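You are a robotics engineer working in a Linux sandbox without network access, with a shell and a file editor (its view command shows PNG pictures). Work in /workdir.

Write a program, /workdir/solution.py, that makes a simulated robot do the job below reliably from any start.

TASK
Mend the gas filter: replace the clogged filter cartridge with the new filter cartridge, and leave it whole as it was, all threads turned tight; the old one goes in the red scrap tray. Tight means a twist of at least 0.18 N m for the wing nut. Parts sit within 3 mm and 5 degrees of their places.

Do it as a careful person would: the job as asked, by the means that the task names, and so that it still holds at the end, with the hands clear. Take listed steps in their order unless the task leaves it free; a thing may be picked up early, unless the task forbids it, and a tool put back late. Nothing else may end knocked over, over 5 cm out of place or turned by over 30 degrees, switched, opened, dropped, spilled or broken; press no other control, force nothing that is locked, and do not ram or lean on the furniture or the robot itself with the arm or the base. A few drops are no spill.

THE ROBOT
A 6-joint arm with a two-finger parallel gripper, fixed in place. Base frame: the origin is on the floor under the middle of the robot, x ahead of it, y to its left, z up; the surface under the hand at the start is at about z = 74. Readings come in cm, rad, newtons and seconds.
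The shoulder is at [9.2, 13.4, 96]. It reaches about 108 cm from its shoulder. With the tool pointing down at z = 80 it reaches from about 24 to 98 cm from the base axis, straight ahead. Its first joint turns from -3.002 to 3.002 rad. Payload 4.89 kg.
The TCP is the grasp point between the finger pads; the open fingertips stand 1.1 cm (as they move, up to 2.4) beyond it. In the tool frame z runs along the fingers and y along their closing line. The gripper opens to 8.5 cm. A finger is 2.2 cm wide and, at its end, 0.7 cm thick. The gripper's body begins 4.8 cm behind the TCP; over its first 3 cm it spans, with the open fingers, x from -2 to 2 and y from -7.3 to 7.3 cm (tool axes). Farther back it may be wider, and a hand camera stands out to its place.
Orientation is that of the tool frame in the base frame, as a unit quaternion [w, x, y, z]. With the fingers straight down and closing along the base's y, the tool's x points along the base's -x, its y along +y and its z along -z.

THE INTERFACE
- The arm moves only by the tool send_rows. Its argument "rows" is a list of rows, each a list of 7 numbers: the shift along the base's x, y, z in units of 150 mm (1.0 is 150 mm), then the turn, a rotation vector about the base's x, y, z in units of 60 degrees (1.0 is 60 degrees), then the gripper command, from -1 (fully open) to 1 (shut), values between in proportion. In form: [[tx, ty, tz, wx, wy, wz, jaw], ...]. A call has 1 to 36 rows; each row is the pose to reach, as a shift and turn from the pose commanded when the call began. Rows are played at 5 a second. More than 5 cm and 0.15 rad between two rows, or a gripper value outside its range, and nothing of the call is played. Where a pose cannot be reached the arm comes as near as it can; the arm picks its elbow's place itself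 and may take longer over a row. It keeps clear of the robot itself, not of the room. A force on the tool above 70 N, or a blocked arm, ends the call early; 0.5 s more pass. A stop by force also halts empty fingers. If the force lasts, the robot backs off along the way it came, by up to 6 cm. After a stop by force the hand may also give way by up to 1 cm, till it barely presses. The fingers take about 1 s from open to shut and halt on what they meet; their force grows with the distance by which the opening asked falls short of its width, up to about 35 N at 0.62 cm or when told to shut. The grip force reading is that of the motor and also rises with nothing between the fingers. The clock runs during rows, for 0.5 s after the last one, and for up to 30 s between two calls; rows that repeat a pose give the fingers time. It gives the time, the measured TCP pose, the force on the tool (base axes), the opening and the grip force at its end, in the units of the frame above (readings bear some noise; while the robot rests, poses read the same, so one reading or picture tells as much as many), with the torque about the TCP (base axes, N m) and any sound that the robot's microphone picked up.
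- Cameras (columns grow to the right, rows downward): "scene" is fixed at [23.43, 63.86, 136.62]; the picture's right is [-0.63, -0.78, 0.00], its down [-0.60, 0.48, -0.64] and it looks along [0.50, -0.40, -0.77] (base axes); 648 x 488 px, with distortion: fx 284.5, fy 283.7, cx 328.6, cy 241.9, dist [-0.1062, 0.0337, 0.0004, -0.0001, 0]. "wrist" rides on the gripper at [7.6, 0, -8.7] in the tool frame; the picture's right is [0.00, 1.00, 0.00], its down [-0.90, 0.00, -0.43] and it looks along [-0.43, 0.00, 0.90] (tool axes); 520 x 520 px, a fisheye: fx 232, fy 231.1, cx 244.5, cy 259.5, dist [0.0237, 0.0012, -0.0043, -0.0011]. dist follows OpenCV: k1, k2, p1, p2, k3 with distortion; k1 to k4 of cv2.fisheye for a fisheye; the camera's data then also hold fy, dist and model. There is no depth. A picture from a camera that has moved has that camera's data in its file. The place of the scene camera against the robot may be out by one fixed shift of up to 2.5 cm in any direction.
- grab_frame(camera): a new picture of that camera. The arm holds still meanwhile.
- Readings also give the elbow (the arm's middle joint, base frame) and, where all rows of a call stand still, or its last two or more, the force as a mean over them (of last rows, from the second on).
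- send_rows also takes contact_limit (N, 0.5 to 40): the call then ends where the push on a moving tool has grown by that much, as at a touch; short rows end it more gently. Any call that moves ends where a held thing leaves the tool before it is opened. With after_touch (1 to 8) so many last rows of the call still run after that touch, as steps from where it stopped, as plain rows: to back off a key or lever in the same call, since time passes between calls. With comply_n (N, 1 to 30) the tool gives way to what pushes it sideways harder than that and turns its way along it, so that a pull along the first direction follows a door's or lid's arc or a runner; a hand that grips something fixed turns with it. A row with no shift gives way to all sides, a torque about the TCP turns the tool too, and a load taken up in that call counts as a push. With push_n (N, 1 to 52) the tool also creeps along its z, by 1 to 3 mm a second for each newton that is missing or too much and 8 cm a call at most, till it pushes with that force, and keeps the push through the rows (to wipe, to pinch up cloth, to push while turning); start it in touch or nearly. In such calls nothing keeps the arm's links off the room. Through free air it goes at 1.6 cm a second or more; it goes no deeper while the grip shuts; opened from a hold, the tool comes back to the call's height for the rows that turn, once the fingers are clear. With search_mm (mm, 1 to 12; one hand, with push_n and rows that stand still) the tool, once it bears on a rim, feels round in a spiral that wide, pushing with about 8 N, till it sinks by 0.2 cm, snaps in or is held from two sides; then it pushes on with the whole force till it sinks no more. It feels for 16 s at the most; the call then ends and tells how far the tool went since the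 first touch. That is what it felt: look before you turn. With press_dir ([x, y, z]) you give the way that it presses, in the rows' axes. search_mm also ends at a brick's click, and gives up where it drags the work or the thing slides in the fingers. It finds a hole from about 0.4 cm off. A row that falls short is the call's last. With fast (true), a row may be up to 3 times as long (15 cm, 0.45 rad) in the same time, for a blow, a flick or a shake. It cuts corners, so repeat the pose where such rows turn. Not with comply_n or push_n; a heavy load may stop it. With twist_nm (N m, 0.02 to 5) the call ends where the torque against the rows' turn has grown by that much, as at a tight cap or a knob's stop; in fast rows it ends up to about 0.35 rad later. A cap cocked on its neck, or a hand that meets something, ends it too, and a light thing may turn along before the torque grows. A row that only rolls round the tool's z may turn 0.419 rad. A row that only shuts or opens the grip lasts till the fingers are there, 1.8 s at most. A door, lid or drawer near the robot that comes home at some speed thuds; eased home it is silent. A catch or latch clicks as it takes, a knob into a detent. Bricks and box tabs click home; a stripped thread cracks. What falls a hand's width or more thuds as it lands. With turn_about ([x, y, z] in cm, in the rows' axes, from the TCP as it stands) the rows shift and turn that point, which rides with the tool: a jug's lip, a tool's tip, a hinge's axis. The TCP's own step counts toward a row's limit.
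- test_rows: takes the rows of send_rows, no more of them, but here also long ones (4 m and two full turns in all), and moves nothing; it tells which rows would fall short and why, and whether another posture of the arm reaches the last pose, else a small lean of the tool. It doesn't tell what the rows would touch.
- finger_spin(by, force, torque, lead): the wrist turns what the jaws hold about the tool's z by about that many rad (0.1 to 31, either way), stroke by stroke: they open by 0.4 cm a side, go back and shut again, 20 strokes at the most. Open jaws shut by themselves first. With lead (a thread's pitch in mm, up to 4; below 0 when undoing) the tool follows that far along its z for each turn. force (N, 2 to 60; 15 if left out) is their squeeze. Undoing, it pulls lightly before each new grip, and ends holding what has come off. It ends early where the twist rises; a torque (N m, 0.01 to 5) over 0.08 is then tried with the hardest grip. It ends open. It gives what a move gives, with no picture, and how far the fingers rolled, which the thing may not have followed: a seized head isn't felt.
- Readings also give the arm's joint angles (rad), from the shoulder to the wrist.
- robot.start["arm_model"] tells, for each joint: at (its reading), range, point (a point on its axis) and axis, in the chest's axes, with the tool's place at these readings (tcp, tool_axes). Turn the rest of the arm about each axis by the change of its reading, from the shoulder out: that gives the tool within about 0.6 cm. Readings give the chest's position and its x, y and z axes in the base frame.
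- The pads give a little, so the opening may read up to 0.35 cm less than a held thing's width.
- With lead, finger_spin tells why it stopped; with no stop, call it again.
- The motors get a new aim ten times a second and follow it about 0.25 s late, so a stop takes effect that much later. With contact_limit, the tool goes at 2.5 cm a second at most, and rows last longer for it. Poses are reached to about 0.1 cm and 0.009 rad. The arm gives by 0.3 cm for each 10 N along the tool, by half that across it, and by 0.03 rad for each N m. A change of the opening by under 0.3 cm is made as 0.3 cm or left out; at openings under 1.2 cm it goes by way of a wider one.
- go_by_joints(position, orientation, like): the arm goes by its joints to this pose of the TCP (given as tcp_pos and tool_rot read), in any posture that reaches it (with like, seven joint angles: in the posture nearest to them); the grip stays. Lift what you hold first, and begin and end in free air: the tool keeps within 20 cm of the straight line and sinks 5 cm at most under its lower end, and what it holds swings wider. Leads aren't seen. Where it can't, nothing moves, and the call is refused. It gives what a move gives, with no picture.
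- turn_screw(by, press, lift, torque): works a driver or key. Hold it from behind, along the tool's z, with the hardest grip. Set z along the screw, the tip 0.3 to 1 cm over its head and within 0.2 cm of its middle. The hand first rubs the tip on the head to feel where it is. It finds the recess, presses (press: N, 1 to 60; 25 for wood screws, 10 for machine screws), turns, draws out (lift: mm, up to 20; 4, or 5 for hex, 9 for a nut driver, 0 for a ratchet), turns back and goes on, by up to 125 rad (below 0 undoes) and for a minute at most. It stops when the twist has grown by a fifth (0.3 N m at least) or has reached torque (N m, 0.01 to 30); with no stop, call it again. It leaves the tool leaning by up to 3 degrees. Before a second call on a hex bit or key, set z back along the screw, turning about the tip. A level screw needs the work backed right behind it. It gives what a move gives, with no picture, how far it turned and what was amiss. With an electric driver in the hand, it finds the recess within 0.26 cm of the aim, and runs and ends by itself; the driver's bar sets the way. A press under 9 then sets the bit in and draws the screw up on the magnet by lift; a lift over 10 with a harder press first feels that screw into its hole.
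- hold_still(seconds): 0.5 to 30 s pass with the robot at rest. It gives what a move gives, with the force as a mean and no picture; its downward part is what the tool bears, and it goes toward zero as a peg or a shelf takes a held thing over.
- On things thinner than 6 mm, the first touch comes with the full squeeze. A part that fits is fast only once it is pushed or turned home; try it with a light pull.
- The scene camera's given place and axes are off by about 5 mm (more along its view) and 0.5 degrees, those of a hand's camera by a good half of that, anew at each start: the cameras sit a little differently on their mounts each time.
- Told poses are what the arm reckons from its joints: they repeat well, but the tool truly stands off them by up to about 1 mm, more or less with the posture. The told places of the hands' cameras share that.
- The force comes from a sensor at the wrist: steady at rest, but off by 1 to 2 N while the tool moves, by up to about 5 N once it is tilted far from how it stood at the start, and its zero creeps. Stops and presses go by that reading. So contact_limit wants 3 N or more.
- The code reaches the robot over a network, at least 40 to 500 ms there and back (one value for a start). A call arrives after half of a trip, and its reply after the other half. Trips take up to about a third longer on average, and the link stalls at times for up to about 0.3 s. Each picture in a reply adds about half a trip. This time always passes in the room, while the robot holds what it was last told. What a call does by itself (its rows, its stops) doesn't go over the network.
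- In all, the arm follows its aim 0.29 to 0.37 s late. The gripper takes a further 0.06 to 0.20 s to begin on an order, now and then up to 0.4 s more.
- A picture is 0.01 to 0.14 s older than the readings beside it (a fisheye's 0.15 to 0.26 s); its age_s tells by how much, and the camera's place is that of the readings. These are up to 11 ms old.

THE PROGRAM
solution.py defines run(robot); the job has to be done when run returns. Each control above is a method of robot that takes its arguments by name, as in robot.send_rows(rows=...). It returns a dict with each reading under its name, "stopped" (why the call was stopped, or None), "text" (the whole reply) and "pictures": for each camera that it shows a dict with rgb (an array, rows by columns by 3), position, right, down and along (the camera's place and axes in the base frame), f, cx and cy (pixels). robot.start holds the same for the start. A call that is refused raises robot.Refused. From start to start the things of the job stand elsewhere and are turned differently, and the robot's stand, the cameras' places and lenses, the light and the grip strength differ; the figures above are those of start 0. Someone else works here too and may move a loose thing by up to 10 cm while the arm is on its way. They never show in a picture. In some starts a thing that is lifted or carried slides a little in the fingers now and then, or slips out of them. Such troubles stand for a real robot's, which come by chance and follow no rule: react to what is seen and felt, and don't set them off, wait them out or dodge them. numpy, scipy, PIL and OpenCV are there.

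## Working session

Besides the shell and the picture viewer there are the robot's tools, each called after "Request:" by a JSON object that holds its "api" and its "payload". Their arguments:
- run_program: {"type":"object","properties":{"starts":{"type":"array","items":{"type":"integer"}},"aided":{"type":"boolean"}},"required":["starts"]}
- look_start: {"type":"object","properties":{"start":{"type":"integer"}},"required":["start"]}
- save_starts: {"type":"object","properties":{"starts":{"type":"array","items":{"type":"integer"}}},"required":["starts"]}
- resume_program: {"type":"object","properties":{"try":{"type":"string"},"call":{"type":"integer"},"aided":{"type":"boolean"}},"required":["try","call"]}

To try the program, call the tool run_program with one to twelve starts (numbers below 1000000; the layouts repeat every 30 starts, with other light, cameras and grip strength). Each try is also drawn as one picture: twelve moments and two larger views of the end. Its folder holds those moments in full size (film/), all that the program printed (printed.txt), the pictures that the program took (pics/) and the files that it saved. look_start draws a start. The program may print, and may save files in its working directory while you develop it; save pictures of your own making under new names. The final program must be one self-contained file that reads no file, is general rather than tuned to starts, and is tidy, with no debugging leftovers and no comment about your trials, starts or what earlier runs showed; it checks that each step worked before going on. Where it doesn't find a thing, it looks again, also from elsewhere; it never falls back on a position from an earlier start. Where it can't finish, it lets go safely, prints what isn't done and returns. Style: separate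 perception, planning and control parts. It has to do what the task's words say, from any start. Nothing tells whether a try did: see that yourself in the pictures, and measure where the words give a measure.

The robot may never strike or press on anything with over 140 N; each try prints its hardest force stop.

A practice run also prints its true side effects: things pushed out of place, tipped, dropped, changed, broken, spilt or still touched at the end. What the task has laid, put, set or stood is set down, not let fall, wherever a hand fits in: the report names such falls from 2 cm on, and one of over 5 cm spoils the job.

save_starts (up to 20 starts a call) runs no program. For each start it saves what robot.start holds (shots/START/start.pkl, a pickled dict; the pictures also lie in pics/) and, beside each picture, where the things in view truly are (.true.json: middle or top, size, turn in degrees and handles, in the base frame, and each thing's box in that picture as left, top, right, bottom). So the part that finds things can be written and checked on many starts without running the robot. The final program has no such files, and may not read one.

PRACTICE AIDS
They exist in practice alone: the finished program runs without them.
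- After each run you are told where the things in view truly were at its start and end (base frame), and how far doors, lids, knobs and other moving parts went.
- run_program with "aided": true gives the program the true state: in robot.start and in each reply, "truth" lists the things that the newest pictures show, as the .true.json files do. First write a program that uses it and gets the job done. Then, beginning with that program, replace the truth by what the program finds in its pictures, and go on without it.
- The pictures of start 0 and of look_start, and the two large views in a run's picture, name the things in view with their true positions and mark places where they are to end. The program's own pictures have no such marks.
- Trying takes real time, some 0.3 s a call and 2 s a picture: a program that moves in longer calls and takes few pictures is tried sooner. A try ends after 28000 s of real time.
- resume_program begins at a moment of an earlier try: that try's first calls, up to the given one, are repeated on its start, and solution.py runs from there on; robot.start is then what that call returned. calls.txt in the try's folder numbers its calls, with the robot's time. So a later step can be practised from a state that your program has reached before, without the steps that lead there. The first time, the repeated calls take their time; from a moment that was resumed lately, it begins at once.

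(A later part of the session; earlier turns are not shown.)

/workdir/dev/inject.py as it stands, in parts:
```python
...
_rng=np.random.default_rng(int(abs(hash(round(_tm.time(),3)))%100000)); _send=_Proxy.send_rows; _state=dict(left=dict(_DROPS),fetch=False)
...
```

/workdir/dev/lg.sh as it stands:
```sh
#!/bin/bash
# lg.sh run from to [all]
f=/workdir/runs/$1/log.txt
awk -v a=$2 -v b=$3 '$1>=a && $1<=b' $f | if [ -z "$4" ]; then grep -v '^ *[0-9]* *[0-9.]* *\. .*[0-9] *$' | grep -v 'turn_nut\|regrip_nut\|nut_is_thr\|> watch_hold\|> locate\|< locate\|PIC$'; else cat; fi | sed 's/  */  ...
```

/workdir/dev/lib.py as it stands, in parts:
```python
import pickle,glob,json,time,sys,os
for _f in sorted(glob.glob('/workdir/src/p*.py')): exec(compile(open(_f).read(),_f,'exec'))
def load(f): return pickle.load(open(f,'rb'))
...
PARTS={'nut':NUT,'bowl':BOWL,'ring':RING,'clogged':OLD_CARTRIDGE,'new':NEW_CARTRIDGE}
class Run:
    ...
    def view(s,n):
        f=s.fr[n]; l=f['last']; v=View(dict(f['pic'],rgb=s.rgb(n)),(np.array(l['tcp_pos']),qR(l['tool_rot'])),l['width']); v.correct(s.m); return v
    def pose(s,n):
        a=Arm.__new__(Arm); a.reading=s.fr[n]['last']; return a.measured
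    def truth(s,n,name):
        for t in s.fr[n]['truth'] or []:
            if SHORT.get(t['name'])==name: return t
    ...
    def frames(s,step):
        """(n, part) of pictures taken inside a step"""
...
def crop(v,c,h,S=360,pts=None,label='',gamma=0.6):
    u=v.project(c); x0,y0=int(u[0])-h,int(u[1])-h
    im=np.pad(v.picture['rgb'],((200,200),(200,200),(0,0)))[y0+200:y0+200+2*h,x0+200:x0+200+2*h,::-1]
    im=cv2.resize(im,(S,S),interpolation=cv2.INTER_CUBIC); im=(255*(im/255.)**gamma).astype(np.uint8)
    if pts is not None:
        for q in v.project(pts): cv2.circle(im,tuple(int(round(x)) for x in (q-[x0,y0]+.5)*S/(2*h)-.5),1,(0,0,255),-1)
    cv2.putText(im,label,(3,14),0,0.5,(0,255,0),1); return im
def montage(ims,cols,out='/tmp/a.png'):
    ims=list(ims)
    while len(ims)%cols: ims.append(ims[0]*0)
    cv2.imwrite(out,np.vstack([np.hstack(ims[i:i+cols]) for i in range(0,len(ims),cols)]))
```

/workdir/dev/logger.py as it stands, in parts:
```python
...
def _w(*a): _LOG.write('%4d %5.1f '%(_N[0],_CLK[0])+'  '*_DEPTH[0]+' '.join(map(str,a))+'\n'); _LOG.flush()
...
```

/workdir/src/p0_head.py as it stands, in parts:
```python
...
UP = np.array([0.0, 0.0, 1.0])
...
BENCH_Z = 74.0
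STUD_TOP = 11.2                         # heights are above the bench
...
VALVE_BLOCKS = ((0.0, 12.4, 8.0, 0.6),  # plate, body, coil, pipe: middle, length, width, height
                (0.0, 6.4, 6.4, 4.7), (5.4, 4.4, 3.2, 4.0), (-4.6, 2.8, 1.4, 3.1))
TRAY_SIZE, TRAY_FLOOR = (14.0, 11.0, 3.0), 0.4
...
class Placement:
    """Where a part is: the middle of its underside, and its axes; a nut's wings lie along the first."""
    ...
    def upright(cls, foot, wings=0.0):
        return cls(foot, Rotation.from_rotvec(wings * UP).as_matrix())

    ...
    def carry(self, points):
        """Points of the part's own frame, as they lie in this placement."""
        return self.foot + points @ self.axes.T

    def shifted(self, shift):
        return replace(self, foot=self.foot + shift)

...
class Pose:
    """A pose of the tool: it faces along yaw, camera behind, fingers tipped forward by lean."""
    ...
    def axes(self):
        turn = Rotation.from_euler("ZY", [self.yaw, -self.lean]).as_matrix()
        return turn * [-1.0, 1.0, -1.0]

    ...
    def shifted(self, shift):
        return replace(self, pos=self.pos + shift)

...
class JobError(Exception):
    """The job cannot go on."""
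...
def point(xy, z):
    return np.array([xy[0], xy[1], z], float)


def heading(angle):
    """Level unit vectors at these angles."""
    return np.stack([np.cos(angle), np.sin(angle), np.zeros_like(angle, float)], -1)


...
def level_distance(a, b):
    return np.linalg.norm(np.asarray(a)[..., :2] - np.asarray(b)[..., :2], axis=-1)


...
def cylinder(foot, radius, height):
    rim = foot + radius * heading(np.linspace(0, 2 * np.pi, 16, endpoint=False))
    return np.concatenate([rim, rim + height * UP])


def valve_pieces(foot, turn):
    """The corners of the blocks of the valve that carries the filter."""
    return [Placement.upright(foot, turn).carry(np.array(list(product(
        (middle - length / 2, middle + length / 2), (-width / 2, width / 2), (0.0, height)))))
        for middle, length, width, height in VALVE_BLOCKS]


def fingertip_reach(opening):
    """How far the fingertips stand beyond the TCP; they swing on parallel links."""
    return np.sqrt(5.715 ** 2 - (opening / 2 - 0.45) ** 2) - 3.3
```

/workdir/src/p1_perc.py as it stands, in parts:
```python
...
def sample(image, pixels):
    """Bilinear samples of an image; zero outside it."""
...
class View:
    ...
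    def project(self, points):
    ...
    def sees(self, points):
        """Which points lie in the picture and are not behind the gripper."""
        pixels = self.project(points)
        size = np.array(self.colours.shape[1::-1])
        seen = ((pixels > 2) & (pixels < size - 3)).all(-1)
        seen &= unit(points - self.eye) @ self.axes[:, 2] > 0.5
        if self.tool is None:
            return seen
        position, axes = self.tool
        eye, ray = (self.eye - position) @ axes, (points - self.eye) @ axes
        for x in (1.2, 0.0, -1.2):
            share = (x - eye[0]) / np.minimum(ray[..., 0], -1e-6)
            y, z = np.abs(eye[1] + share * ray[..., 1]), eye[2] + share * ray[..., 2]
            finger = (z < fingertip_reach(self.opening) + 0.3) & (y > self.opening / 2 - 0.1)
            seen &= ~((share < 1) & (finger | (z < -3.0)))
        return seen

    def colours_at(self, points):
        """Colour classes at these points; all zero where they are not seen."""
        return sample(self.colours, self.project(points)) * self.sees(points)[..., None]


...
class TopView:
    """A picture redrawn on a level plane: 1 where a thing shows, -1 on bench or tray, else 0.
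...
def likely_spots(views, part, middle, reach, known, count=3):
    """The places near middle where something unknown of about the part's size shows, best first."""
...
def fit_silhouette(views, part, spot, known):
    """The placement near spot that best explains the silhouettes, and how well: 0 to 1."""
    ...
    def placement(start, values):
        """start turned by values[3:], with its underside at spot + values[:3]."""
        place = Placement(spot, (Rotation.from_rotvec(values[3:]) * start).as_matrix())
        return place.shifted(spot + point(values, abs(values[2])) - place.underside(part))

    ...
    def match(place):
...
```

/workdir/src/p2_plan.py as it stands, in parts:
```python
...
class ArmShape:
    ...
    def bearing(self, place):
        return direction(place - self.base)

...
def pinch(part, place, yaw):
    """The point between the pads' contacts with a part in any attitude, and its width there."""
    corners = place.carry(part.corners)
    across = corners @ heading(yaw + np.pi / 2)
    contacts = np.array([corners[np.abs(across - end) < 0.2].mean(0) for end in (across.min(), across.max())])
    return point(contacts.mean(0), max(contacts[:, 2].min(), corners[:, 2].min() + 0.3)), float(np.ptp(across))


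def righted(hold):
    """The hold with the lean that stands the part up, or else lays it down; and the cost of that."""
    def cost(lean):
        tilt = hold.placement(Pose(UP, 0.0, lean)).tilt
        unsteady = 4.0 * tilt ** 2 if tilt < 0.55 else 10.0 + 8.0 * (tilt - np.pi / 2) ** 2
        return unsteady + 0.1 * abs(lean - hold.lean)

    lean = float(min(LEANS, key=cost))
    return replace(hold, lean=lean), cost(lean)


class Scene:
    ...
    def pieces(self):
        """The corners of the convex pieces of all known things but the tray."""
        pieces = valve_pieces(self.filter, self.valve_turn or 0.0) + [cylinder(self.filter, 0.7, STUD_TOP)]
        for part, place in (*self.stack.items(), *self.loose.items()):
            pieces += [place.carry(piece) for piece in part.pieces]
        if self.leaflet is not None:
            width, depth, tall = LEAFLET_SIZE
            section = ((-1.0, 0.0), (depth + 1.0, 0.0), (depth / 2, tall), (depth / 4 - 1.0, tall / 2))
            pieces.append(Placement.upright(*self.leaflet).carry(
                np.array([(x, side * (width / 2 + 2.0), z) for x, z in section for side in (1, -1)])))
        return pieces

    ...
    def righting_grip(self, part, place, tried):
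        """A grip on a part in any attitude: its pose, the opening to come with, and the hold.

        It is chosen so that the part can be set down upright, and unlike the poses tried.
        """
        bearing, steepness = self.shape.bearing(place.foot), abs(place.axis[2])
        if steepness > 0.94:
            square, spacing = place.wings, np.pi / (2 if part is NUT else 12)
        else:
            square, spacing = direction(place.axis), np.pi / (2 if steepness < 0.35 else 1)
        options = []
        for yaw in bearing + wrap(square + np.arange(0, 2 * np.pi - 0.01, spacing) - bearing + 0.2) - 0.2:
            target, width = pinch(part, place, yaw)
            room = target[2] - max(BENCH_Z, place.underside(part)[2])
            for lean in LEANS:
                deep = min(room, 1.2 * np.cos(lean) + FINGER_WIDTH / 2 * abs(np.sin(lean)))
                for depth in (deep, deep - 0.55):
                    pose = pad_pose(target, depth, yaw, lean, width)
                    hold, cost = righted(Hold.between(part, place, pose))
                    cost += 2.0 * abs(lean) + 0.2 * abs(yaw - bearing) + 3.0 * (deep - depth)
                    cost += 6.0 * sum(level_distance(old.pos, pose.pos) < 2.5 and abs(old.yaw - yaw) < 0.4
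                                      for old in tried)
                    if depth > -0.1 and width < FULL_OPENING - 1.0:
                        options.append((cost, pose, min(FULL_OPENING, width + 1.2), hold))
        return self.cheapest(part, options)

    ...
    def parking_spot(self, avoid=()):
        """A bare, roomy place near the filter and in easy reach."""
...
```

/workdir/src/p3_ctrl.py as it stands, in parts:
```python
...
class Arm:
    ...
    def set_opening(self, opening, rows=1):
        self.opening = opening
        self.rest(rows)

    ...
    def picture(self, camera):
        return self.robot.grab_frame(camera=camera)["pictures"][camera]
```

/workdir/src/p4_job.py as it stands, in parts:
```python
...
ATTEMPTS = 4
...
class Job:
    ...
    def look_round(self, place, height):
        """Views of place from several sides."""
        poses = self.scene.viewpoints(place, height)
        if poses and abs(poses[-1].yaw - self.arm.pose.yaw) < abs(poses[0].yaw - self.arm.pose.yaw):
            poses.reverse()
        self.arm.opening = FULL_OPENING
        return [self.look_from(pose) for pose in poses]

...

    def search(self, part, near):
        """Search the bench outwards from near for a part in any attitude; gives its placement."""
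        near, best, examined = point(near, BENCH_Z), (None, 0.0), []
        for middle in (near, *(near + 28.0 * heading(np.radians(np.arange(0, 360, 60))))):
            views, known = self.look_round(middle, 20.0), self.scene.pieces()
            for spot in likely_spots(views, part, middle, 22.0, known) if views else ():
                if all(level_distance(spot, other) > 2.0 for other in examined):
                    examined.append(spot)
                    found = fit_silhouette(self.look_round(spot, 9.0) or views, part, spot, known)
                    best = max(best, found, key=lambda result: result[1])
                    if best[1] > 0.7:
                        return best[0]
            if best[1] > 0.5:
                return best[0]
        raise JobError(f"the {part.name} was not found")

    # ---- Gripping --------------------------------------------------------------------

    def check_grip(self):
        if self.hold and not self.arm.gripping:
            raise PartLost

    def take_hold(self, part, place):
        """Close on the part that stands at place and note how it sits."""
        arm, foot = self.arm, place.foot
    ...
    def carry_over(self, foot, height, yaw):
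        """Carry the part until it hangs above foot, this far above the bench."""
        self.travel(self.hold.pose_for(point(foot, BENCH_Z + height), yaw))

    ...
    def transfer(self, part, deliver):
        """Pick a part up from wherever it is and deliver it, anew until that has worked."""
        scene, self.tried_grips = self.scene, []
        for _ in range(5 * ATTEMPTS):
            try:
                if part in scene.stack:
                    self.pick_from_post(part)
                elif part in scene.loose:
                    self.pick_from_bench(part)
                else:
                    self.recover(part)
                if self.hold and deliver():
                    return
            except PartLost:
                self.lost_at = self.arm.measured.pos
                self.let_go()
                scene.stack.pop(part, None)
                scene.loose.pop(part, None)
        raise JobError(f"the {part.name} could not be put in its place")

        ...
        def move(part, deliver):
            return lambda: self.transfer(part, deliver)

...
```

Request:
{"api": "run_program", "payload": {"starts": [1,3,11,14,17,21], "aided": true}}

```text
start 1: the program ran to its end; ended at 1082 s after 476 calls; force stops 0; side effects: none; picture: runs/016_start1/film.png
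truly, at the start (base frame, cm): new filter cartridge middle [72.6, 5.9, 76.2], turned -1.0 degrees; filter bowl middle [69.5, -15.0, 81.3], turned -90.0 degrees; wing nut middle [69.5, -15.0, 85.4], turned -90.0 degrees; scrap top [69.0, -35.6, 74.4], turned -73.0 degrees
truly, at the end (base frame, cm): new filter cartridge middle [72.6, 5.9, 76.2], turned -1.0 degrees; filter bowl middle [69.5, -15.0, 81.4], turned -90.0 degrees; wing nut middle [56.8, -15.2, 75.1], turned 88.0 degrees; scrap top [69.0, -35.6, 74.4], turned -73.0 degrees; red scrap tray middle [69.0, -35.6, 75.5], turned -73.0 degrees; filter leaflet middle [97.5, -27.4, 87.3], turned -100.0 degrees
Stopped: the wing nut could not be put in its place. Not done: take off the wing nut.

start 3: the program ran to its end; ended at 862 s after 405 calls; force stops 0; side effects: none; picture: runs/016_start3/film.png
truly, at the start (base frame, cm): new filter cartridge middle [61.2, 56.8, 76.2], turned 87.0 degrees; filter bowl middle [54.5, 45.0, 81.3], turned -90.0 degrees; wing nut middle [54.5, 45.0, 85.4], turned -90.0 degrees; scrap top [58.8, 18.6, 74.4], turned -107.0 degrees; red scrap tray middle [58.8, 18.6, 75.5], turned -107.0 degrees
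truly, at the end (base frame, cm): new filter cartridge middle [61.2, 56.8, 76.2], turned 87.0 degrees; filter bowl middle [54.5, 45.0, 81.4], turned -90.0 degrees; wing nut middle [42.2, 44.8, 75.1], turned -180.0 degrees; scrap top [58.8, 18.6, 74.4], turned -107.0 degrees; red scrap tray middle [58.8, 18.6, 75.5], turned -107.0 degrees; filter leaflet middle [80.5, 57.2, 87.3], turned -96.0 degrees
The filter is mended.

start 11: the program ran to its end; ended at 815 s after 412 calls; force stops 0; side effects: none; picture: runs/016_start11/film.png
truly, at the start (base frame, cm): new filter cartridge middle [90.4, -58.1, 76.2], turned 53.0 degrees; filter bowl middle [60.0, -59.5, 81.3], turned -180.0 degrees; wing nut middle [60.0, -59.5, 85.4], turned -180.0 degrees; scrap top [33.3, -54.5, 74.4], turned 165.0 degrees; red scrap tray middle [33.3, -54.5, 75.5], turned 165.0 degrees
truly, at the end (base frame, cm): new filter cartridge middle [90.4, -58.1, 76.2], turned 53.0 degrees; filter bowl middle [60.0, -59.5, 81.4], turned -180.0 degrees; wing nut middle [60.6, -47.0, 75.1], turned 133.0 degrees; scrap top [33.3, -54.5, 74.4], turned 165.0 degrees; red scrap tray middle [33.3, -54.5, 75.5], turned 165.0 degrees; filter leaflet middle [55.9, -86.9, 87.3], turned 163.0 degrees
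Stopped: the wing nut could not be put in its place. Not done: take off the wing nut.

start 14: the program ran to its end; ended at 720 s after 349 calls; force stops 0; side effects: none; picture: runs/016_start14/film.png
truly, at the start (base frame, cm): new filter cartridge middle [71.0, 62.6, 76.2], turned 108.0 degrees; filter bowl middle [59.5, 55.0, 81.3], turned -90.0 degrees; wing nut middle [59.5, 55.0, 85.4], turned -90.0 degrees; scrap top [59.8, 28.5, 74.4], turned -74.0 degrees; red scrap tray middle [59.8, 28.5, 75.5], turned -74.0 degrees
truly, at the end (base frame, cm): new filter cartridge middle [71.0, 62.6, 76.2], turned 108.0 degrees; filter bowl middle [59.5, 55.0, 81.4], turned -90.0 degrees; wing nut middle [52.8, 60.8, 75.1], turned 133.0 degrees; scrap top [59.8, 28.5, 74.4], turned -74.0 degrees; red scrap tray middle [59.8, 28.5, 75.5], turned -74.0 degrees; filter leaflet middle [91.3, 47.6, 87.3], turned -93.0 degrees; ear defenders middle [95.0, 3.0, 78.1], turned -60.0 degrees
Stopped: the wing nut cannot be reached. Not done: take off the wing nut.

start 17: the program ran to its end; ended at 704 s after 376 calls; force stops 0; side effects: none; picture: runs/016_start17/film.png
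truly, at the start (base frame, cm): new filter cartridge middle [63.3, 40.8, 76.2], turned -59.0 degrees; filter bowl middle [54.5, 45.0, 81.3], turned -90.0 degrees; wing nut middle [54.5, 45.0, 85.4], turned -90.0 degrees; scrap top [47.9, 18.4, 74.4], turned -51.0 degrees
truly, at the end (base frame, cm): new filter cartridge middle [63.3, 40.8, 76.2], turned -59.0 degrees; filter bowl middle [54.5, 45.0, 81.4], turned -90.0 degrees; wing nut middle [42.4, 44.9, 75.1], turned -78.0 degrees; red scrap tray middle [47.9, 18.4, 75.5], turned -51.0 degrees
solution.py:734: RuntimeWarning: invalid value encountered in scalar divide
  return float(shown / max(shown + missed, 0.4 * area))
The filter is mended.

start 21: the program ran to its end; ended at 642 s after 334 calls; force stops 0; side effects: none; picture: runs/016_start21/film.png
truly, at the start (base frame, cm): new filter cartridge middle [46.9, 24.8, 76.2], turned -11.0 degrees; filter bowl middle [59.5, 40.0, 81.3], turned -90.0 degrees; wing nut middle [59.5, 40.0, 85.4], turned -90.0 degrees; scrap top [58.3, 24.6, 74.4], turned -102.0 degrees
truly, at the end (base frame, cm): new filter cartridge middle [46.9, 24.8, 76.2], turned -11.0 degrees; filter bowl middle [59.5, 40.0, 81.4], turned -90.0 degrees; wing nut middle [47.5, 40.7, 75.1], turned 90.0 degrees; scrap top [58.3, 24.6, 74.4], turned -102.0 degrees; red scrap tray middle [58.3, 24.6, 75.5], turned -102.0 degrees; filter leaflet middle [83.0, 40.9, 87.3], turned -75.0 degrees
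The filter is mended.
```

```bash
cd /workdir/dev && python ev.py 016 70
```

```text
1 : 112 INJ nut 113 letgo found[t0/0 r7 z1.1] fetch found[t0/0 r12 z1.1] 164 INJ nut 165 letgo found[t117/119 r10 z0.7] fetch found[t93/90 r12 z0.9] fetch 212 SLIP nut/_pp 212 letgo found[t0/0 r13 z1.1] 237 INJ nut 238 letgo found[t0/0 r12 z1.1] 263 INJ nut 264 letgo found[t0/0 r12 z1.1] 289 INJ nut 290 letgo found[t0/0 r14 z1.1] 316 INJ nut 317 letgo found[t115/119 r6 z0.7] fetch found[t113/119 r12 z0.7] fetch found[t90/90 r12 z0.9] fetch found[t92/90 r12 z0.9] fetch found[t88/90 r12 z0.9] fetch found[t89/90 r12 z0.9] fetch 473 > give_up (JobError,PartLost,Refused) 473 letgo | ['476', '1082.3'] Stopped: the wing nut
3 : 112 INJ nut 113 letgo found[t115/119 r15 z0.7] fetch found[t0/0 r12 z1.1] 164 INJ nut 165 letgo found[t0/0 r9 z1.1] 190 INJ nut 191 letgo found[t0/0 r9 z1.1] 217 INJ nut 218 letgo found[t0/0 r12 z1.1] 241 INJ nut 242 letgo found[t0/0 r12 z1.1] 265 INJ nut 266 letgo found[t0/0 r12 z1.1] 302 SLIP nut/_pp 302 letgo found[t84/90 r12 z0.9] fetch 321 SLIP nut/_pp 322 letgo found[t117/119 r13 z0.7] fetch found[t0/0 r12 z1.1] 372 INJ nut 373 letgo found[t0/0 r13 z1.1] | ['405', '861.5'] The filter is mended.
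11 : 114 INJ nut 115 letgo onpost 130 SLIP nut/_pp 130 letgo found[t0/0 r19 z1.1] fetch found[t0/0 r12 z1.1] 187 INJ nut 188 letgo found[t0/0 r14 z1.1] 214 INJ nut 215 letgo found[t85/90 r20 z0.9] fetch 234 SLIP nut/_pp 235 letgo found[t88/90 r21 z0.9] fetch 254 SLIP nut/_pp 255 letgo found[t85/90 r20 z0.9] fetch 279 SLIP nut/_pp 279 letgo found[t0/0 r27 z1.1] 304 INJ nut 305 letgo found[t0/0 r17 z1.1] 331 INJ nut 332 letgo found[t0/0 r15 z1.1] 355 INJ nut 356 letgo found[t0/0 r15 z1.1] 380 SLIP nut/_pp 380 letgo found[t114/119 r13 z0.7] fetch 409 > give_up (JobError,PartLost,Refused) 409 letgo | ['412', '814.9'] Stopped: the wing nut
14 : 112 INJ nut 113 letgo found[t0/0 r8 z1.1] fetch found[t0/0 r12 z1.1] 168 INJ nut 169 letgo found[t6/0 r13 z1.1] 192 INJ nut 193 letgo found[t6/0 r13 z1.1] 218 INJ nut 219 letgo found[t0/0 r12 z1.1] 244 INJ nut 245 letgo found[t5/0 r15 z1.1] 270 INJ nut 271 letgo found[t0/0 r11 z1.1] 294 INJ nut 295 letgo found[t66/0 r9 z1.1] fetch 346 ! righting_grip JobError the wing nut cannot be reached 346 ! fetch JobError the wing nut cannot be reached 346 ! recover JobError the wing nut cannot be reached 346 > give_up (JobError,PartLost,Refused) 346 letgo | ['349', '719.5'] Stopped: the wing nut
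17 : 107 INJ nut 108 letgo found[t0/0 r6 z1.1] fetch found[t0/0 r12 z1.1] 169 INJ nut 170 letgo found[t0/0 r12 z1.1] 202 INJ nut 203 letgo found[t0/0 r11 z1.1] 234 INJ nut 235 letgo found[t5/0 r11 z1.1] 260 INJ nut 261 letgo found[t0/0 r12 z1.1] 301 INJ nut 302 letgo found[t0/0 r14 z1.1] 331 INJ nut 332 letgo found[t0/0 r14 z1.1] | ['376', '703.9'] solution.py:734: Runti
21 : 112 INJ nut 113 letgo found[t0/0 r10 z1.1] fetch found[t0/0 r12 z1.1] 161 INJ nut 162 letgo found[t0/0 r12 z1.1] 187 INJ nut 188 letgo found[t0/0 r12 z1.1] 213 INJ nut 214 letgo found[t0/0 r12 z1.1] 239 INJ nut 240 letgo found[t0/0 r14 z1.1] 263 INJ nut 264 letgo found[t0/0 r14 z1.1] 301 INJ nut 302 letgo found[t0/0 r12 z1.1] | ['334', '641.7'] The filter is mended.
```

```bash
cd /workdir/dev && cat > fe.py <<'E'
from lib import *
ims=[]
for d in sorted(glob.glob('/workdir/runs/%s_*'%sys.argv[1]),key=lambda x:int(x.split('start')[1])):
    R=Run(d.split('/')[-1]); L=R.log
    for i,l in enumerate(L):
        if '> fetch' not in l: continue
        w=l.split(); n0=int(w[0]); p=w[4]; t0=R.truth(n0,p)
        if t0 is None or (t0['tilt']<5 and len(sys.argv)<3): continue
        e=re.search(r'P\(\[(.*?)\] y(\S+) l(\S+?)\),(\S+?),H\(.*? l(\S+) ',L[i+2])
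        if not e: print(R.start,n0,'no grip'); continue
        j=next(k for k in range(i,len(L)) if '< park' in L[k] or '! fetch' in L[k]); seg=L[i:j]; pics=[int(x.split()[0]) for x in seg if 'PIC' in x]
        mv=[x for x in seg if re.match(r'\s*\d+\s+\S+\s+\. ',x)]; get=lambda n:[x for x in mv if int(x.split()[0])==n][0]
        o='%d/%d %s t%d l%s>%s'%(R.start,n0,p,t0['tilt'],e.group(3),e.group(5)[:-2])
        if pics:
            b=R.fr[pics[0]]['last']; z=float(re.search(r', (\S+?)\]',get(pics[0]-2).split('[')[1].split(',',1)[1]).group(1)); o+=' dz%.2f F%.0f'%(z-float(e.group(1).split()[2]),b.get('mean force',b['force'])[2])
            for n in pics[:2]:
                t=R.truth(n,p); o+=' | w%.2f t%s'%(R.fr[n]['last']['width'],t and t['tilt'])
            if t0: c=(np.array(t0['centre'])-R.pose(pics[0]).pos)@R.pose(pics[0]).axes; o+=' c%s'%c.round(1)
        lo=[x.split()[-1] for x in seg if '< lower_onto' in x]; nx=[n for n in sorted(R.fr) if n>int(L[j].split()[0])]
        t1=R.truth(nx[0],p) if nx else None; o+=' low%s => %s'%(lo,t1 and t1['tilt']); print(o)
        if pics and t1 and t1['tilt']>5: ims+=[crop(R.view(n),R.pose(n).pos+2*R.pose(n).axes[:,2],70,300,None,'%d/%d'%(R.start,n)) for n in pics[:2]]
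if ims: montage(ims[:18],6)
E
python fe.py 016; ./lg.sh 016_start14 295 349 | grep -v "PIC\|fit_h" | cut -c1-150
```

```text
1/180 nut t119 l0>25 dz-0.15 F5 | w4.40 t119 | w4.40 t119 c[0.5 0.  1.5] low['0.15'] => 90
1/205 nut t90 l10>-55 dz-0.33 F5 | w4.33 t90 c[-0.3 -0.   1.5] low[] => 0
1/332 nut t119 l15>35 dz0.06 F4 | w4.40 t119 | w4.40 t119 c[0.7 0.1 1.8] low['0.34'] => 119
1/357 nut t119 l0>25 dz-0.20 F5 | w4.40 t118 | w4.40 t118 c[ 0.6 -0.   1.5] low['0.18'] => 90
1/382 nut t90 l0>0 dz-0.26 F2 | w1.92 t90 | w1.92 t90 c[-0.1  0.   1.5] low['0.03'] => 90
1/408 nut t90 l-5>-5 dz-0.18 F2 | w1.88 t90 | w1.88 t89 c[-0.1  0.   1.6] low['0.06'] => 90
1/434 nut t90 l-15>-15 dz-0.31 F5 | w4.33 t91 | w4.33 t91 c[-0.8  0.   1.3] low['0.06'] => 90
1/460 nut t90 l-25>35 dz-0.30 F4 | w4.33 t90 | w4.33 t90 c[0.  0.  1.8] low['0.14'] => None
3/128 nut t119 l35>-55 dz-0.25 F6 | w4.40 t118 | w4.40 t118 c[0.1 0.  2.1] low['0.10'] => 0
3/317 nut t90 l15>-55 dz-0.18 F4 | w3.12 t107 c[-0.3 -0.1  1.8] low[] => 119
3/337 nut t119 l35>-55 dz-0.23 F5 | w4.40 t119 | w4.40 t119 c[ 0.2 -0.   2. ] low['0.03'] => 0
11/230 nut t90 l15>-55 dz-0.31 F5 | w3.12 t90 c[-0.3  0.   1.7] low[] => 90
11/250 nut t90 l20>-55 dz-0.30 F5 | w3.08 t90 c[-0.1  0.   1.8] low[] => 90
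11/270 nut t90 l-35>35 dz-0.27 F4 | w4.29 t90 | w4.29 t90 c[-0.  -0.1  1.8] low[] => 0
11/395 nut t119 l30>-55 dz-0.20 F6 | w4.41 t118 | w4.41 t118 c[-0. -0.  2.] low['0.01'] => None
 295 599.0 ! lift PartLost 
 295 599.0 ! pick_from_bench PartLost 
 295 599.0 > let_go
 295 599.0 > release
 298 603.5 > recover nut
 298 603.5 > search nut [48.84 52.46 81.18]
 304 616.6 = likely_spots (V300,V302,V304) nut -> ([48.84 52.46 74.00],[61.44 36.06 74.00],[44.84 69.66 74.00])
 310 629.7 = fit_silhouette (V306,V308,V310) nut -> (Pl([49.71 53.11 74.00] w149),0.02)
 316 644.0 = fit_silhouette (V312,V314,V316) nut -> (Pl([61.04 33.37 74.00] w50),0.30)
 322 659.1 = fit_silhouette (V318,V320,V322) nut -> (Pl([45.41 72.21 74.00] w144),0.00)
 328 673.6 = likely_spots (V324,V326,V328) nut -> ([61.44 33.86 74.00],[81.44 31.06 74.00],[65.04 30.86 74.00])
 334 687.0 = fit_silhouette (V330,V332,V334) nut -> (Pl([61.04 33.50 74.00] w36),0.32)
 340 701.1 = fit_silhouette (V336,V338,V340) nut -> (Pl([81.26 30.10 74.80] w50 t66 h-50),0.61)
 346 714.7 = fit_silhouette (V342,V344,V346) nut -> (Pl([61.87 34.53 74.88] w9 t86 h-80),0.40)
 346 714.7 < search Pl([81.26 30.10 74.80] w50 t66 h-50)
 346 714.7 > fetch nut Pl([81.26 30.10 74.80] w50 t66 h-50)
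 346 714.7 > righting_grip nut Pl([81.26 30.10 74.80] w50 t66 h-50) (P([54.03 61.58 76.63] y110 l-30))
 346 714.7 ! righting_grip JobError the wing nut cannot be reached
 346 714.7 ! fetch JobError the wing nut cannot be reached
 346 714.7 ! recover JobError the wing nut cannot be reached
 346 714.7 ! transfer JobError the wing nut cannot be reached
 346 714.7 > give_up (JobError,PartLost,Refused)
 346 714.7 > let_go
 346 714.7 > release
```

```bash
cd /workdir/dev && cat > sv.py <<'E'
from lib import *
# sv.py run x y reach part frames...
R=Run(sys.argv[1]); c=np.array([float(sys.argv[2]),float(sys.argv[3]),74.]); reach=float(sys.argv[4]); P=PARTS[sys.argv[5]]; ns=list(map(int,sys.argv[6:])); ims=[];ev=[]
for n in ns:
    v=R.view(n); T=TopView(v,c+0.8*P.radius*UP,reach,reach/240,[k.astype(float) for k in R.fr[n]['known']])
    im=sample(v.picture['rgb'][:,:,::-1].copy(),v.project(T.grid)); ims.append((255*(im/255.)**0.7).astype(np.uint8))
    ev.append(np.repeat((127+127*T.evidence).astype(np.uint8)[...,None],3,2))
print(R.truth(ns[0],sys.argv[5])); montage(ims+ev,len(ns))
E
python sv.py 016_start14 48.84 52.46 22 nut 300 302 304
```

```text
{'name': 'wing nut', 'centre': [48.8, 52.4, 75.1], 'size': [4.4, 1.8, 2.2], 'yaw': 131.0, 'tilt': 0, 'foot_top_z': [74.0, 76.2]}
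```

View /tmp/a.png

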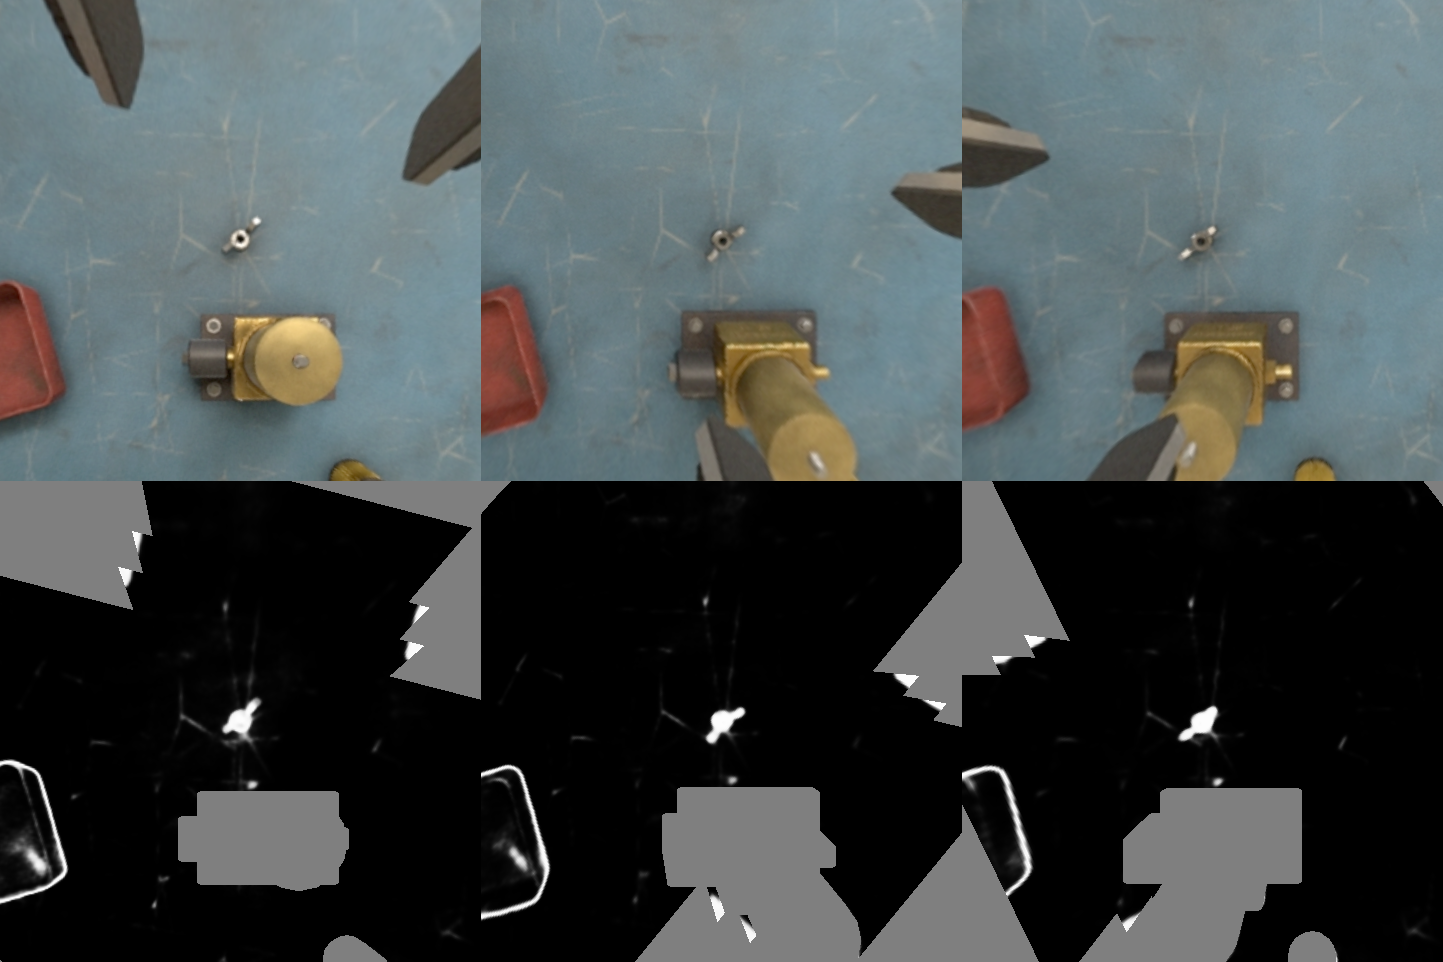

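```bash
cd /workdir && cat > dev/ed.py <<'E'
H,V,P,C,J=['/workdir/src/'+x for x in ('p0_head.py','p1_perc.py','p2_plan.py','p3_ctrl.py','p4_job.py')]
def sub(p,a,b):
    t=open(p).read(); assert t.count(a)==1,(t.count(a),a); open(p,'w').write(t.replace(a,b))
def cut(p,a,b,new):
    t=open(p).read(); i=t.index(a); j=t.index(b,i+1) if b else len(t); open(p,'w').write(t[:i]+new+t[j:])
E
PYTHONPATH=dev python - <<'E'
from ed import *
cut(V,"        for x in (1.2, 0.0, -1.2):","    def colours_at",'''        enters, leaves = ((x - eye[0]) / np.minimum(ray[..., 0], -1e-6) for x in (1.25, -1.25))
        passes_tips = (fingertip_reach(self.opening) + 0.3 - eye[2]) / np.maximum(ray[..., 2], 1e-6)
        share = np.minimum(np.minimum(leaves, passes_tips), 1.0)
        finger = (share > enters) & (np.abs(eye[1] + share * ray[..., 1]) > self.opening / 2 - 0.15)
        palm = (enters < 1) & (eye[2] + enters * ray[..., 2] < -3.0)
        return seen & ~finger & ~palm

''')
sub(V,"max(shown + missed, 0.4 * area))","max(shown + missed, 0.4 * area, 1.0))")
sub(H,'''def valve_pieces(foot, turn):
    """The corners of the blocks of the valve that carries the filter."""
    return [Placement.upright(foot, turn).carry(np.array(list(product(
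        (middle - length / 2, middle + length / 2), (-width / 2, width / 2), (0.0, height)))))
        for middle, length, width, height in VALVE_BLOCKS]
''','''def block(foot, turn, middle, length, width, height):
    """The corners of a block that stands on the line through foot, its middle this far along it."""
    corners = product((middle - length / 2, middle + length / 2), (-width / 2, width / 2), (0.0, height))
    return Placement.upright(foot, turn).carry(np.array(list(corners)))


def valve_pieces(foot, turn):
    return [block(foot, turn, *sizes) for sizes in VALVE_BLOCKS]
''')
sub(P,'''        """The corners of the convex pieces of all known things but the tray."""
        pieces = valve_pieces(self.filter, self.valve_turn or 0.0) + [cylinder(self.filter, 0.7, STUD_TOP)]
''','''        """The corners of the convex pieces of all known things."""
        pieces = valve_pieces(self.filter, self.valve_turn or 0.0) + [cylinder(self.filter, 0.7, STUD_TOP)]
        for side in range(4):
            pieces.append(block(self.tray[0], self.tray[1] + side * np.pi / 2, TRAY_SIZE[side % 2] / 2, 1.0,
                                TRAY_SIZE[1 - side % 2] + 1.0, TRAY_SIZE[2]))
''')
sub(P,"max(contacts[:, 2].min(), corners[:, 2].min() + 0.3))","max(contacts[:, 2].min() - 0.2, corners[:, 2].min() + 0.04))")
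sub(P,'''    """The hold with the lean that stands the part up, or else lays it down; and the cost of that."""
    def cost(lean):
        tilt = hold.placement(Pose(UP, 0.0, lean)).tilt
        unsteady = 4.0 * tilt ** 2 if tilt < 0.55 else 10.0 + 8.0 * (tilt - np.pi / 2) ** 2
        return unsteady + 0.1 * abs(lean - hold.lean)

''','''    """The hold with the lean that stands the part up, or else lays it down; and the cost of that."""
    def tilt(lean):
        return hold.placement(Pose(UP, 0.0, lean)).tilt

    def cost(lean):
        unsteady = 4.0 * tilt(lean) ** 2 if tilt(lean) < 0.55 else 10.0 + 8.0 * (tilt(lean) - lying) ** 2
        return unsteady + 0.1 * abs(lean - hold.lean)

    lying = tilt(hold.lean) if 1.3 < tilt(hold.lean) < 2.3 else np.pi / 2
''')
sub(P,"cost += 6.0 * sum(level_distance","cost += 2.0 * sum(level_distance")
cut(J,"    def search(self","    # ---- Gripping",'''    def search(self, part, near):
        """Search the bench outwards from near for a part in any attitude; gives its placement."""
        near, best, examined = point(near, BENCH_Z), (None, 0.0), []
        for middle in (near, near, *(near + 28.0 * heading(np.radians(np.arange(0, 360, 60)))), near):
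            views, known = self.look_round(middle, 20.0), self.scene.pieces()
            for spot in likely_spots(views, part, middle, 22.0, known) if views else ():
                if all(level_distance(spot, other) > 2.0 for other in examined):
                    examined.append(spot)
                    found = fit_silhouette(self.look_round(spot, 9.0) or views, part, spot, known)
                    best = max(best, found, key=lambda result: result[1])
                    if best[1] > 0.7:
                        return best[0]
        if best[1] < 0.5:
            raise JobError(f"the {part.name} was not found")
        return best[0]

''')
sub(J,"range(5 * ATTEMPTS)","range(8 * ATTEMPTS)")
E
cat > dev/cfg.py <<'E'

_DROPS=dict(nut=0); _P=0.95; _UPTO=3
_park=Job.park; _cnt=[7]
def _pp(self):
    if not _state['fetch'] and _cnt[0]>0:
        _cnt[0]-=1; sp=self.scene.parking_spot(); self.hold=replace(self.hold,lean=-0.9); self.sight_error=None
        self.carry_over(sp,8,self.scene.shape.bearing(sp)+_rng.uniform(-1.5,1.5)); self.arm.move(self.arm.pose.shifted(-_rng.uniform(0,5)*UP),rest=2); _w('INJECT'); self.arm.set_opening(5.0); raise PartLost
    return _park(self)
Job.park=_pp
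E
./build.sh logger cfg inject; grep -h "= fit_silh" runs/016_*/log.txt | sed 's/.*),//; s/).*//' | sort -n | tr '\n' ' '
```

```text
1894 lines
0.00 0.00 0.00 0.00 0.00 0.00 0.00 0.00 0.02 0.04 0.09 0.16 0.29 0.30 0.30 0.32 0.35 0.36 0.40 0.61 0.65 0.66 0.66 0.67 0.67 0.68 0.69 0.70 0.70 0.71 0.71 0.71 0.71 0.71 0.72 0.72 0.72 0.72 0.72 0.72 0.73 0.73 0.73 0.73 0.74 0.74 0.74 0.74 0.74 0.74 0.74 0.74 0.74 0.75 0.75 0.75 0.75 0.78 0.78 0.79 0.79 0.79 0.79 0.80 0.87 0.88 0.88 0.88 0.89 0.89 0.89 0.90 0.90 0.90 0.90 0.90 0.91 0.92 0.92 
```

Request:
{"api": "run_program", "payload": {"starts": [1,3,4,14,17,21], "aided": true}}

```text
start 1: the program ran to its end; ended at 2081 s after 851 calls; force stops 1, the hardest at 70 N; side effects: none; picture: runs/017_start1/film.png
truly, at the start (base frame, cm): new filter cartridge middle [72.6, 5.9, 76.2], turned -1.0 degrees; filter bowl middle [69.5, -15.0, 81.3], turned -90.0 degrees; wing nut middle [69.5, -15.0, 85.4], turned -90.0 degrees; scrap top [69.0, -35.6, 74.4], turned -73.0 degrees
truly, at the end (base frame, cm): new filter cartridge middle [72.6, 5.9, 76.2], turned -1.0 degrees; filter bowl middle [69.5, -15.0, 81.4], turned -10.0 degrees; wing nut middle [57.3, -14.9, 74.7], turned 101.0 degrees; scrap top [69.0, -35.6, 74.4], turned -73.0 degrees; red scrap tray middle [69.0, -35.6, 75.5], turned -73.0 degrees; filter leaflet middle [97.5, -27.4, 87.3], turned -100.0 degrees
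Stopped: the wing nut could not be put in its place. Not done: take off the wing nut.

start 3: the program ran to its end; ended at 1934 s after 815 calls; force stops 0; side effects: none; picture: runs/017_start3/film.png
truly, at the start (base frame, cm): new filter cartridge middle [61.2, 56.8, 76.2], turned 87.0 degrees; filter bowl middle [54.5, 45.0, 81.3], turned -90.0 degrees; wing nut middle [54.5, 45.0, 85.4], turned -90.0 degrees; scrap top [58.8, 18.6, 74.4], turned -107.0 degrees; red scrap tray middle [58.8, 18.6, 75.5], turned -107.0 degrees
truly, at the end (base frame, cm): new filter cartridge middle [61.2, 56.8, 76.2], turned 87.0 degrees; filter bowl middle [54.5, 45.0, 81.4], turned -90.0 degrees; wing nut middle [42.1, 44.9, 74.7], turned -121.0 degrees; scrap top [58.8, 18.6, 74.4], turned -107.0 degrees; red scrap tray middle [58.8, 18.6, 75.5], turned -107.0 degrees; filter leaflet middle [80.5, 57.2, 87.3], turned -96.0 degrees
Stopped: the wing nut could not be put in its place. Not done: take off the wing nut.

start 4: the program ran to its end; ended at 1560 s after 677 calls; force stops 0; side effects: none; picture: runs/017_start4/film.png
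truly, at the start (base frame, cm): new filter cartridge middle [44.0, 62.5, 76.2], turned 175.0 degrees; filter bowl middle [59.5, 50.0, 81.3], turned -90.0 degrees; wing nut middle [59.5, 50.0, 85.4], turned -90.0 degrees; scrap top [48.3, 34.0, 74.4], turned -100.0 degrees
truly, at the end (base frame, cm): new filter cartridge middle [44.0, 62.5, 76.2], turned 175.0 degrees; filter bowl middle [59.5, 50.0, 81.4], turned -97.0 degrees; wing nut middle [47.3, 50.6, 75.1], turned 6.0 degrees; scrap top [48.3, 34.0, 74.4], turned -100.0 degrees; red scrap tray middle [48.3, 34.0, 75.5], turned -100.0 degrees; filter leaflet middle [78.2, 61.5, 87.3], turned -90.0 degrees
The filter is mended.

start 14: the program ran to its end; ended at 2209 s after 981 calls; force stops 0; side effects: none; picture: runs/017_start14/film.png
truly, at the start (base frame, cm): new filter cartridge middle [71.0, 62.6, 76.2], turned 108.0 degrees; filter bowl middle [59.5, 55.0, 81.3], turned -90.0 degrees; wing nut middle [59.5, 55.0, 85.4], turned -90.0 degrees; scrap top [59.8, 28.5, 74.4], turned -74.0 degrees; red scrap tray middle [59.8, 28.5, 75.5], turned -74.0 degrees
truly, at the end (base frame, cm): new filter cartridge middle [71.0, 62.6, 76.2], turned 108.0 degrees; filter bowl middle [59.5, 55.0, 81.4], turned -90.0 degrees; wing nut middle [47.1, 56.3, 75.1], turned 114.0 degrees; scrap top [59.8, 28.5, 74.4], turned -74.0 degrees; red scrap tray middle [59.8, 28.5, 75.5], turned -74.0 degrees; filter leaflet middle [91.3, 47.6, 87.3], turned -93.0 degrees
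Stopped: there is no clear way for the hand. Not done: take off the wing nut.

start 17: the program ran to its end; ended at 1962 s after 962 calls; force stops 0; side effects: none; picture: runs/017_start17/film.png
truly, at the start (base frame, cm): new filter cartridge middle [63.3, 40.8, 76.2], turned -59.0 degrees; filter bowl middle [54.5, 45.0, 81.3], turned -90.0 degrees; wing nut middle [54.5, 45.0, 85.4], turned -90.0 degrees; scrap top [47.9, 18.4, 74.4], turned -51.0 degrees
truly, at the end (base frame, cm): new filter cartridge middle [63.3, 40.8, 76.2], turned -59.0 degrees; filter bowl middle [54.3, 45.2, 81.8], turned -97.0 degrees; wing nut middle [42.4, 44.9, 74.7], turned 61.0 degrees; scrap top [47.9, 18.4, 74.4], turned -51.0 degrees; red scrap tray middle [47.9, 18.4, 75.5], turned -51.0 degrees
Stopped: the wing nut could not be put in its place. Not done: take off the wing nut.

start 21: the program ran to its end; ended at 1736 s after 823 calls; force stops 2, the hardest at 91 N; side effects: none; picture: runs/017_start21/film.png
truly, at the start (base frame, cm): new filter cartridge middle [46.9, 24.8, 76.2], turned -11.0 degrees; filter bowl middle [59.5, 40.0, 81.3], turned -90.0 degrees; wing nut middle [59.5, 40.0, 85.4], turned -90.0 degrees; scrap top [58.3, 24.6, 74.4], turned -102.0 degrees
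truly, at the end (base frame, cm): new filter cartridge middle [46.9, 24.8, 76.2], turned -11.0 degrees; filter bowl middle [59.5, 40.0, 81.3], turned -90.0 degrees; wing nut middle [47.5, 40.4, 75.1], turned 6.0 degrees; red scrap tray middle [58.3, 24.6, 75.5], turned -102.0 degrees; filter leaflet middle [83.0, 40.9, 87.3], turned -75.0 degrees
The filter is mended.
```

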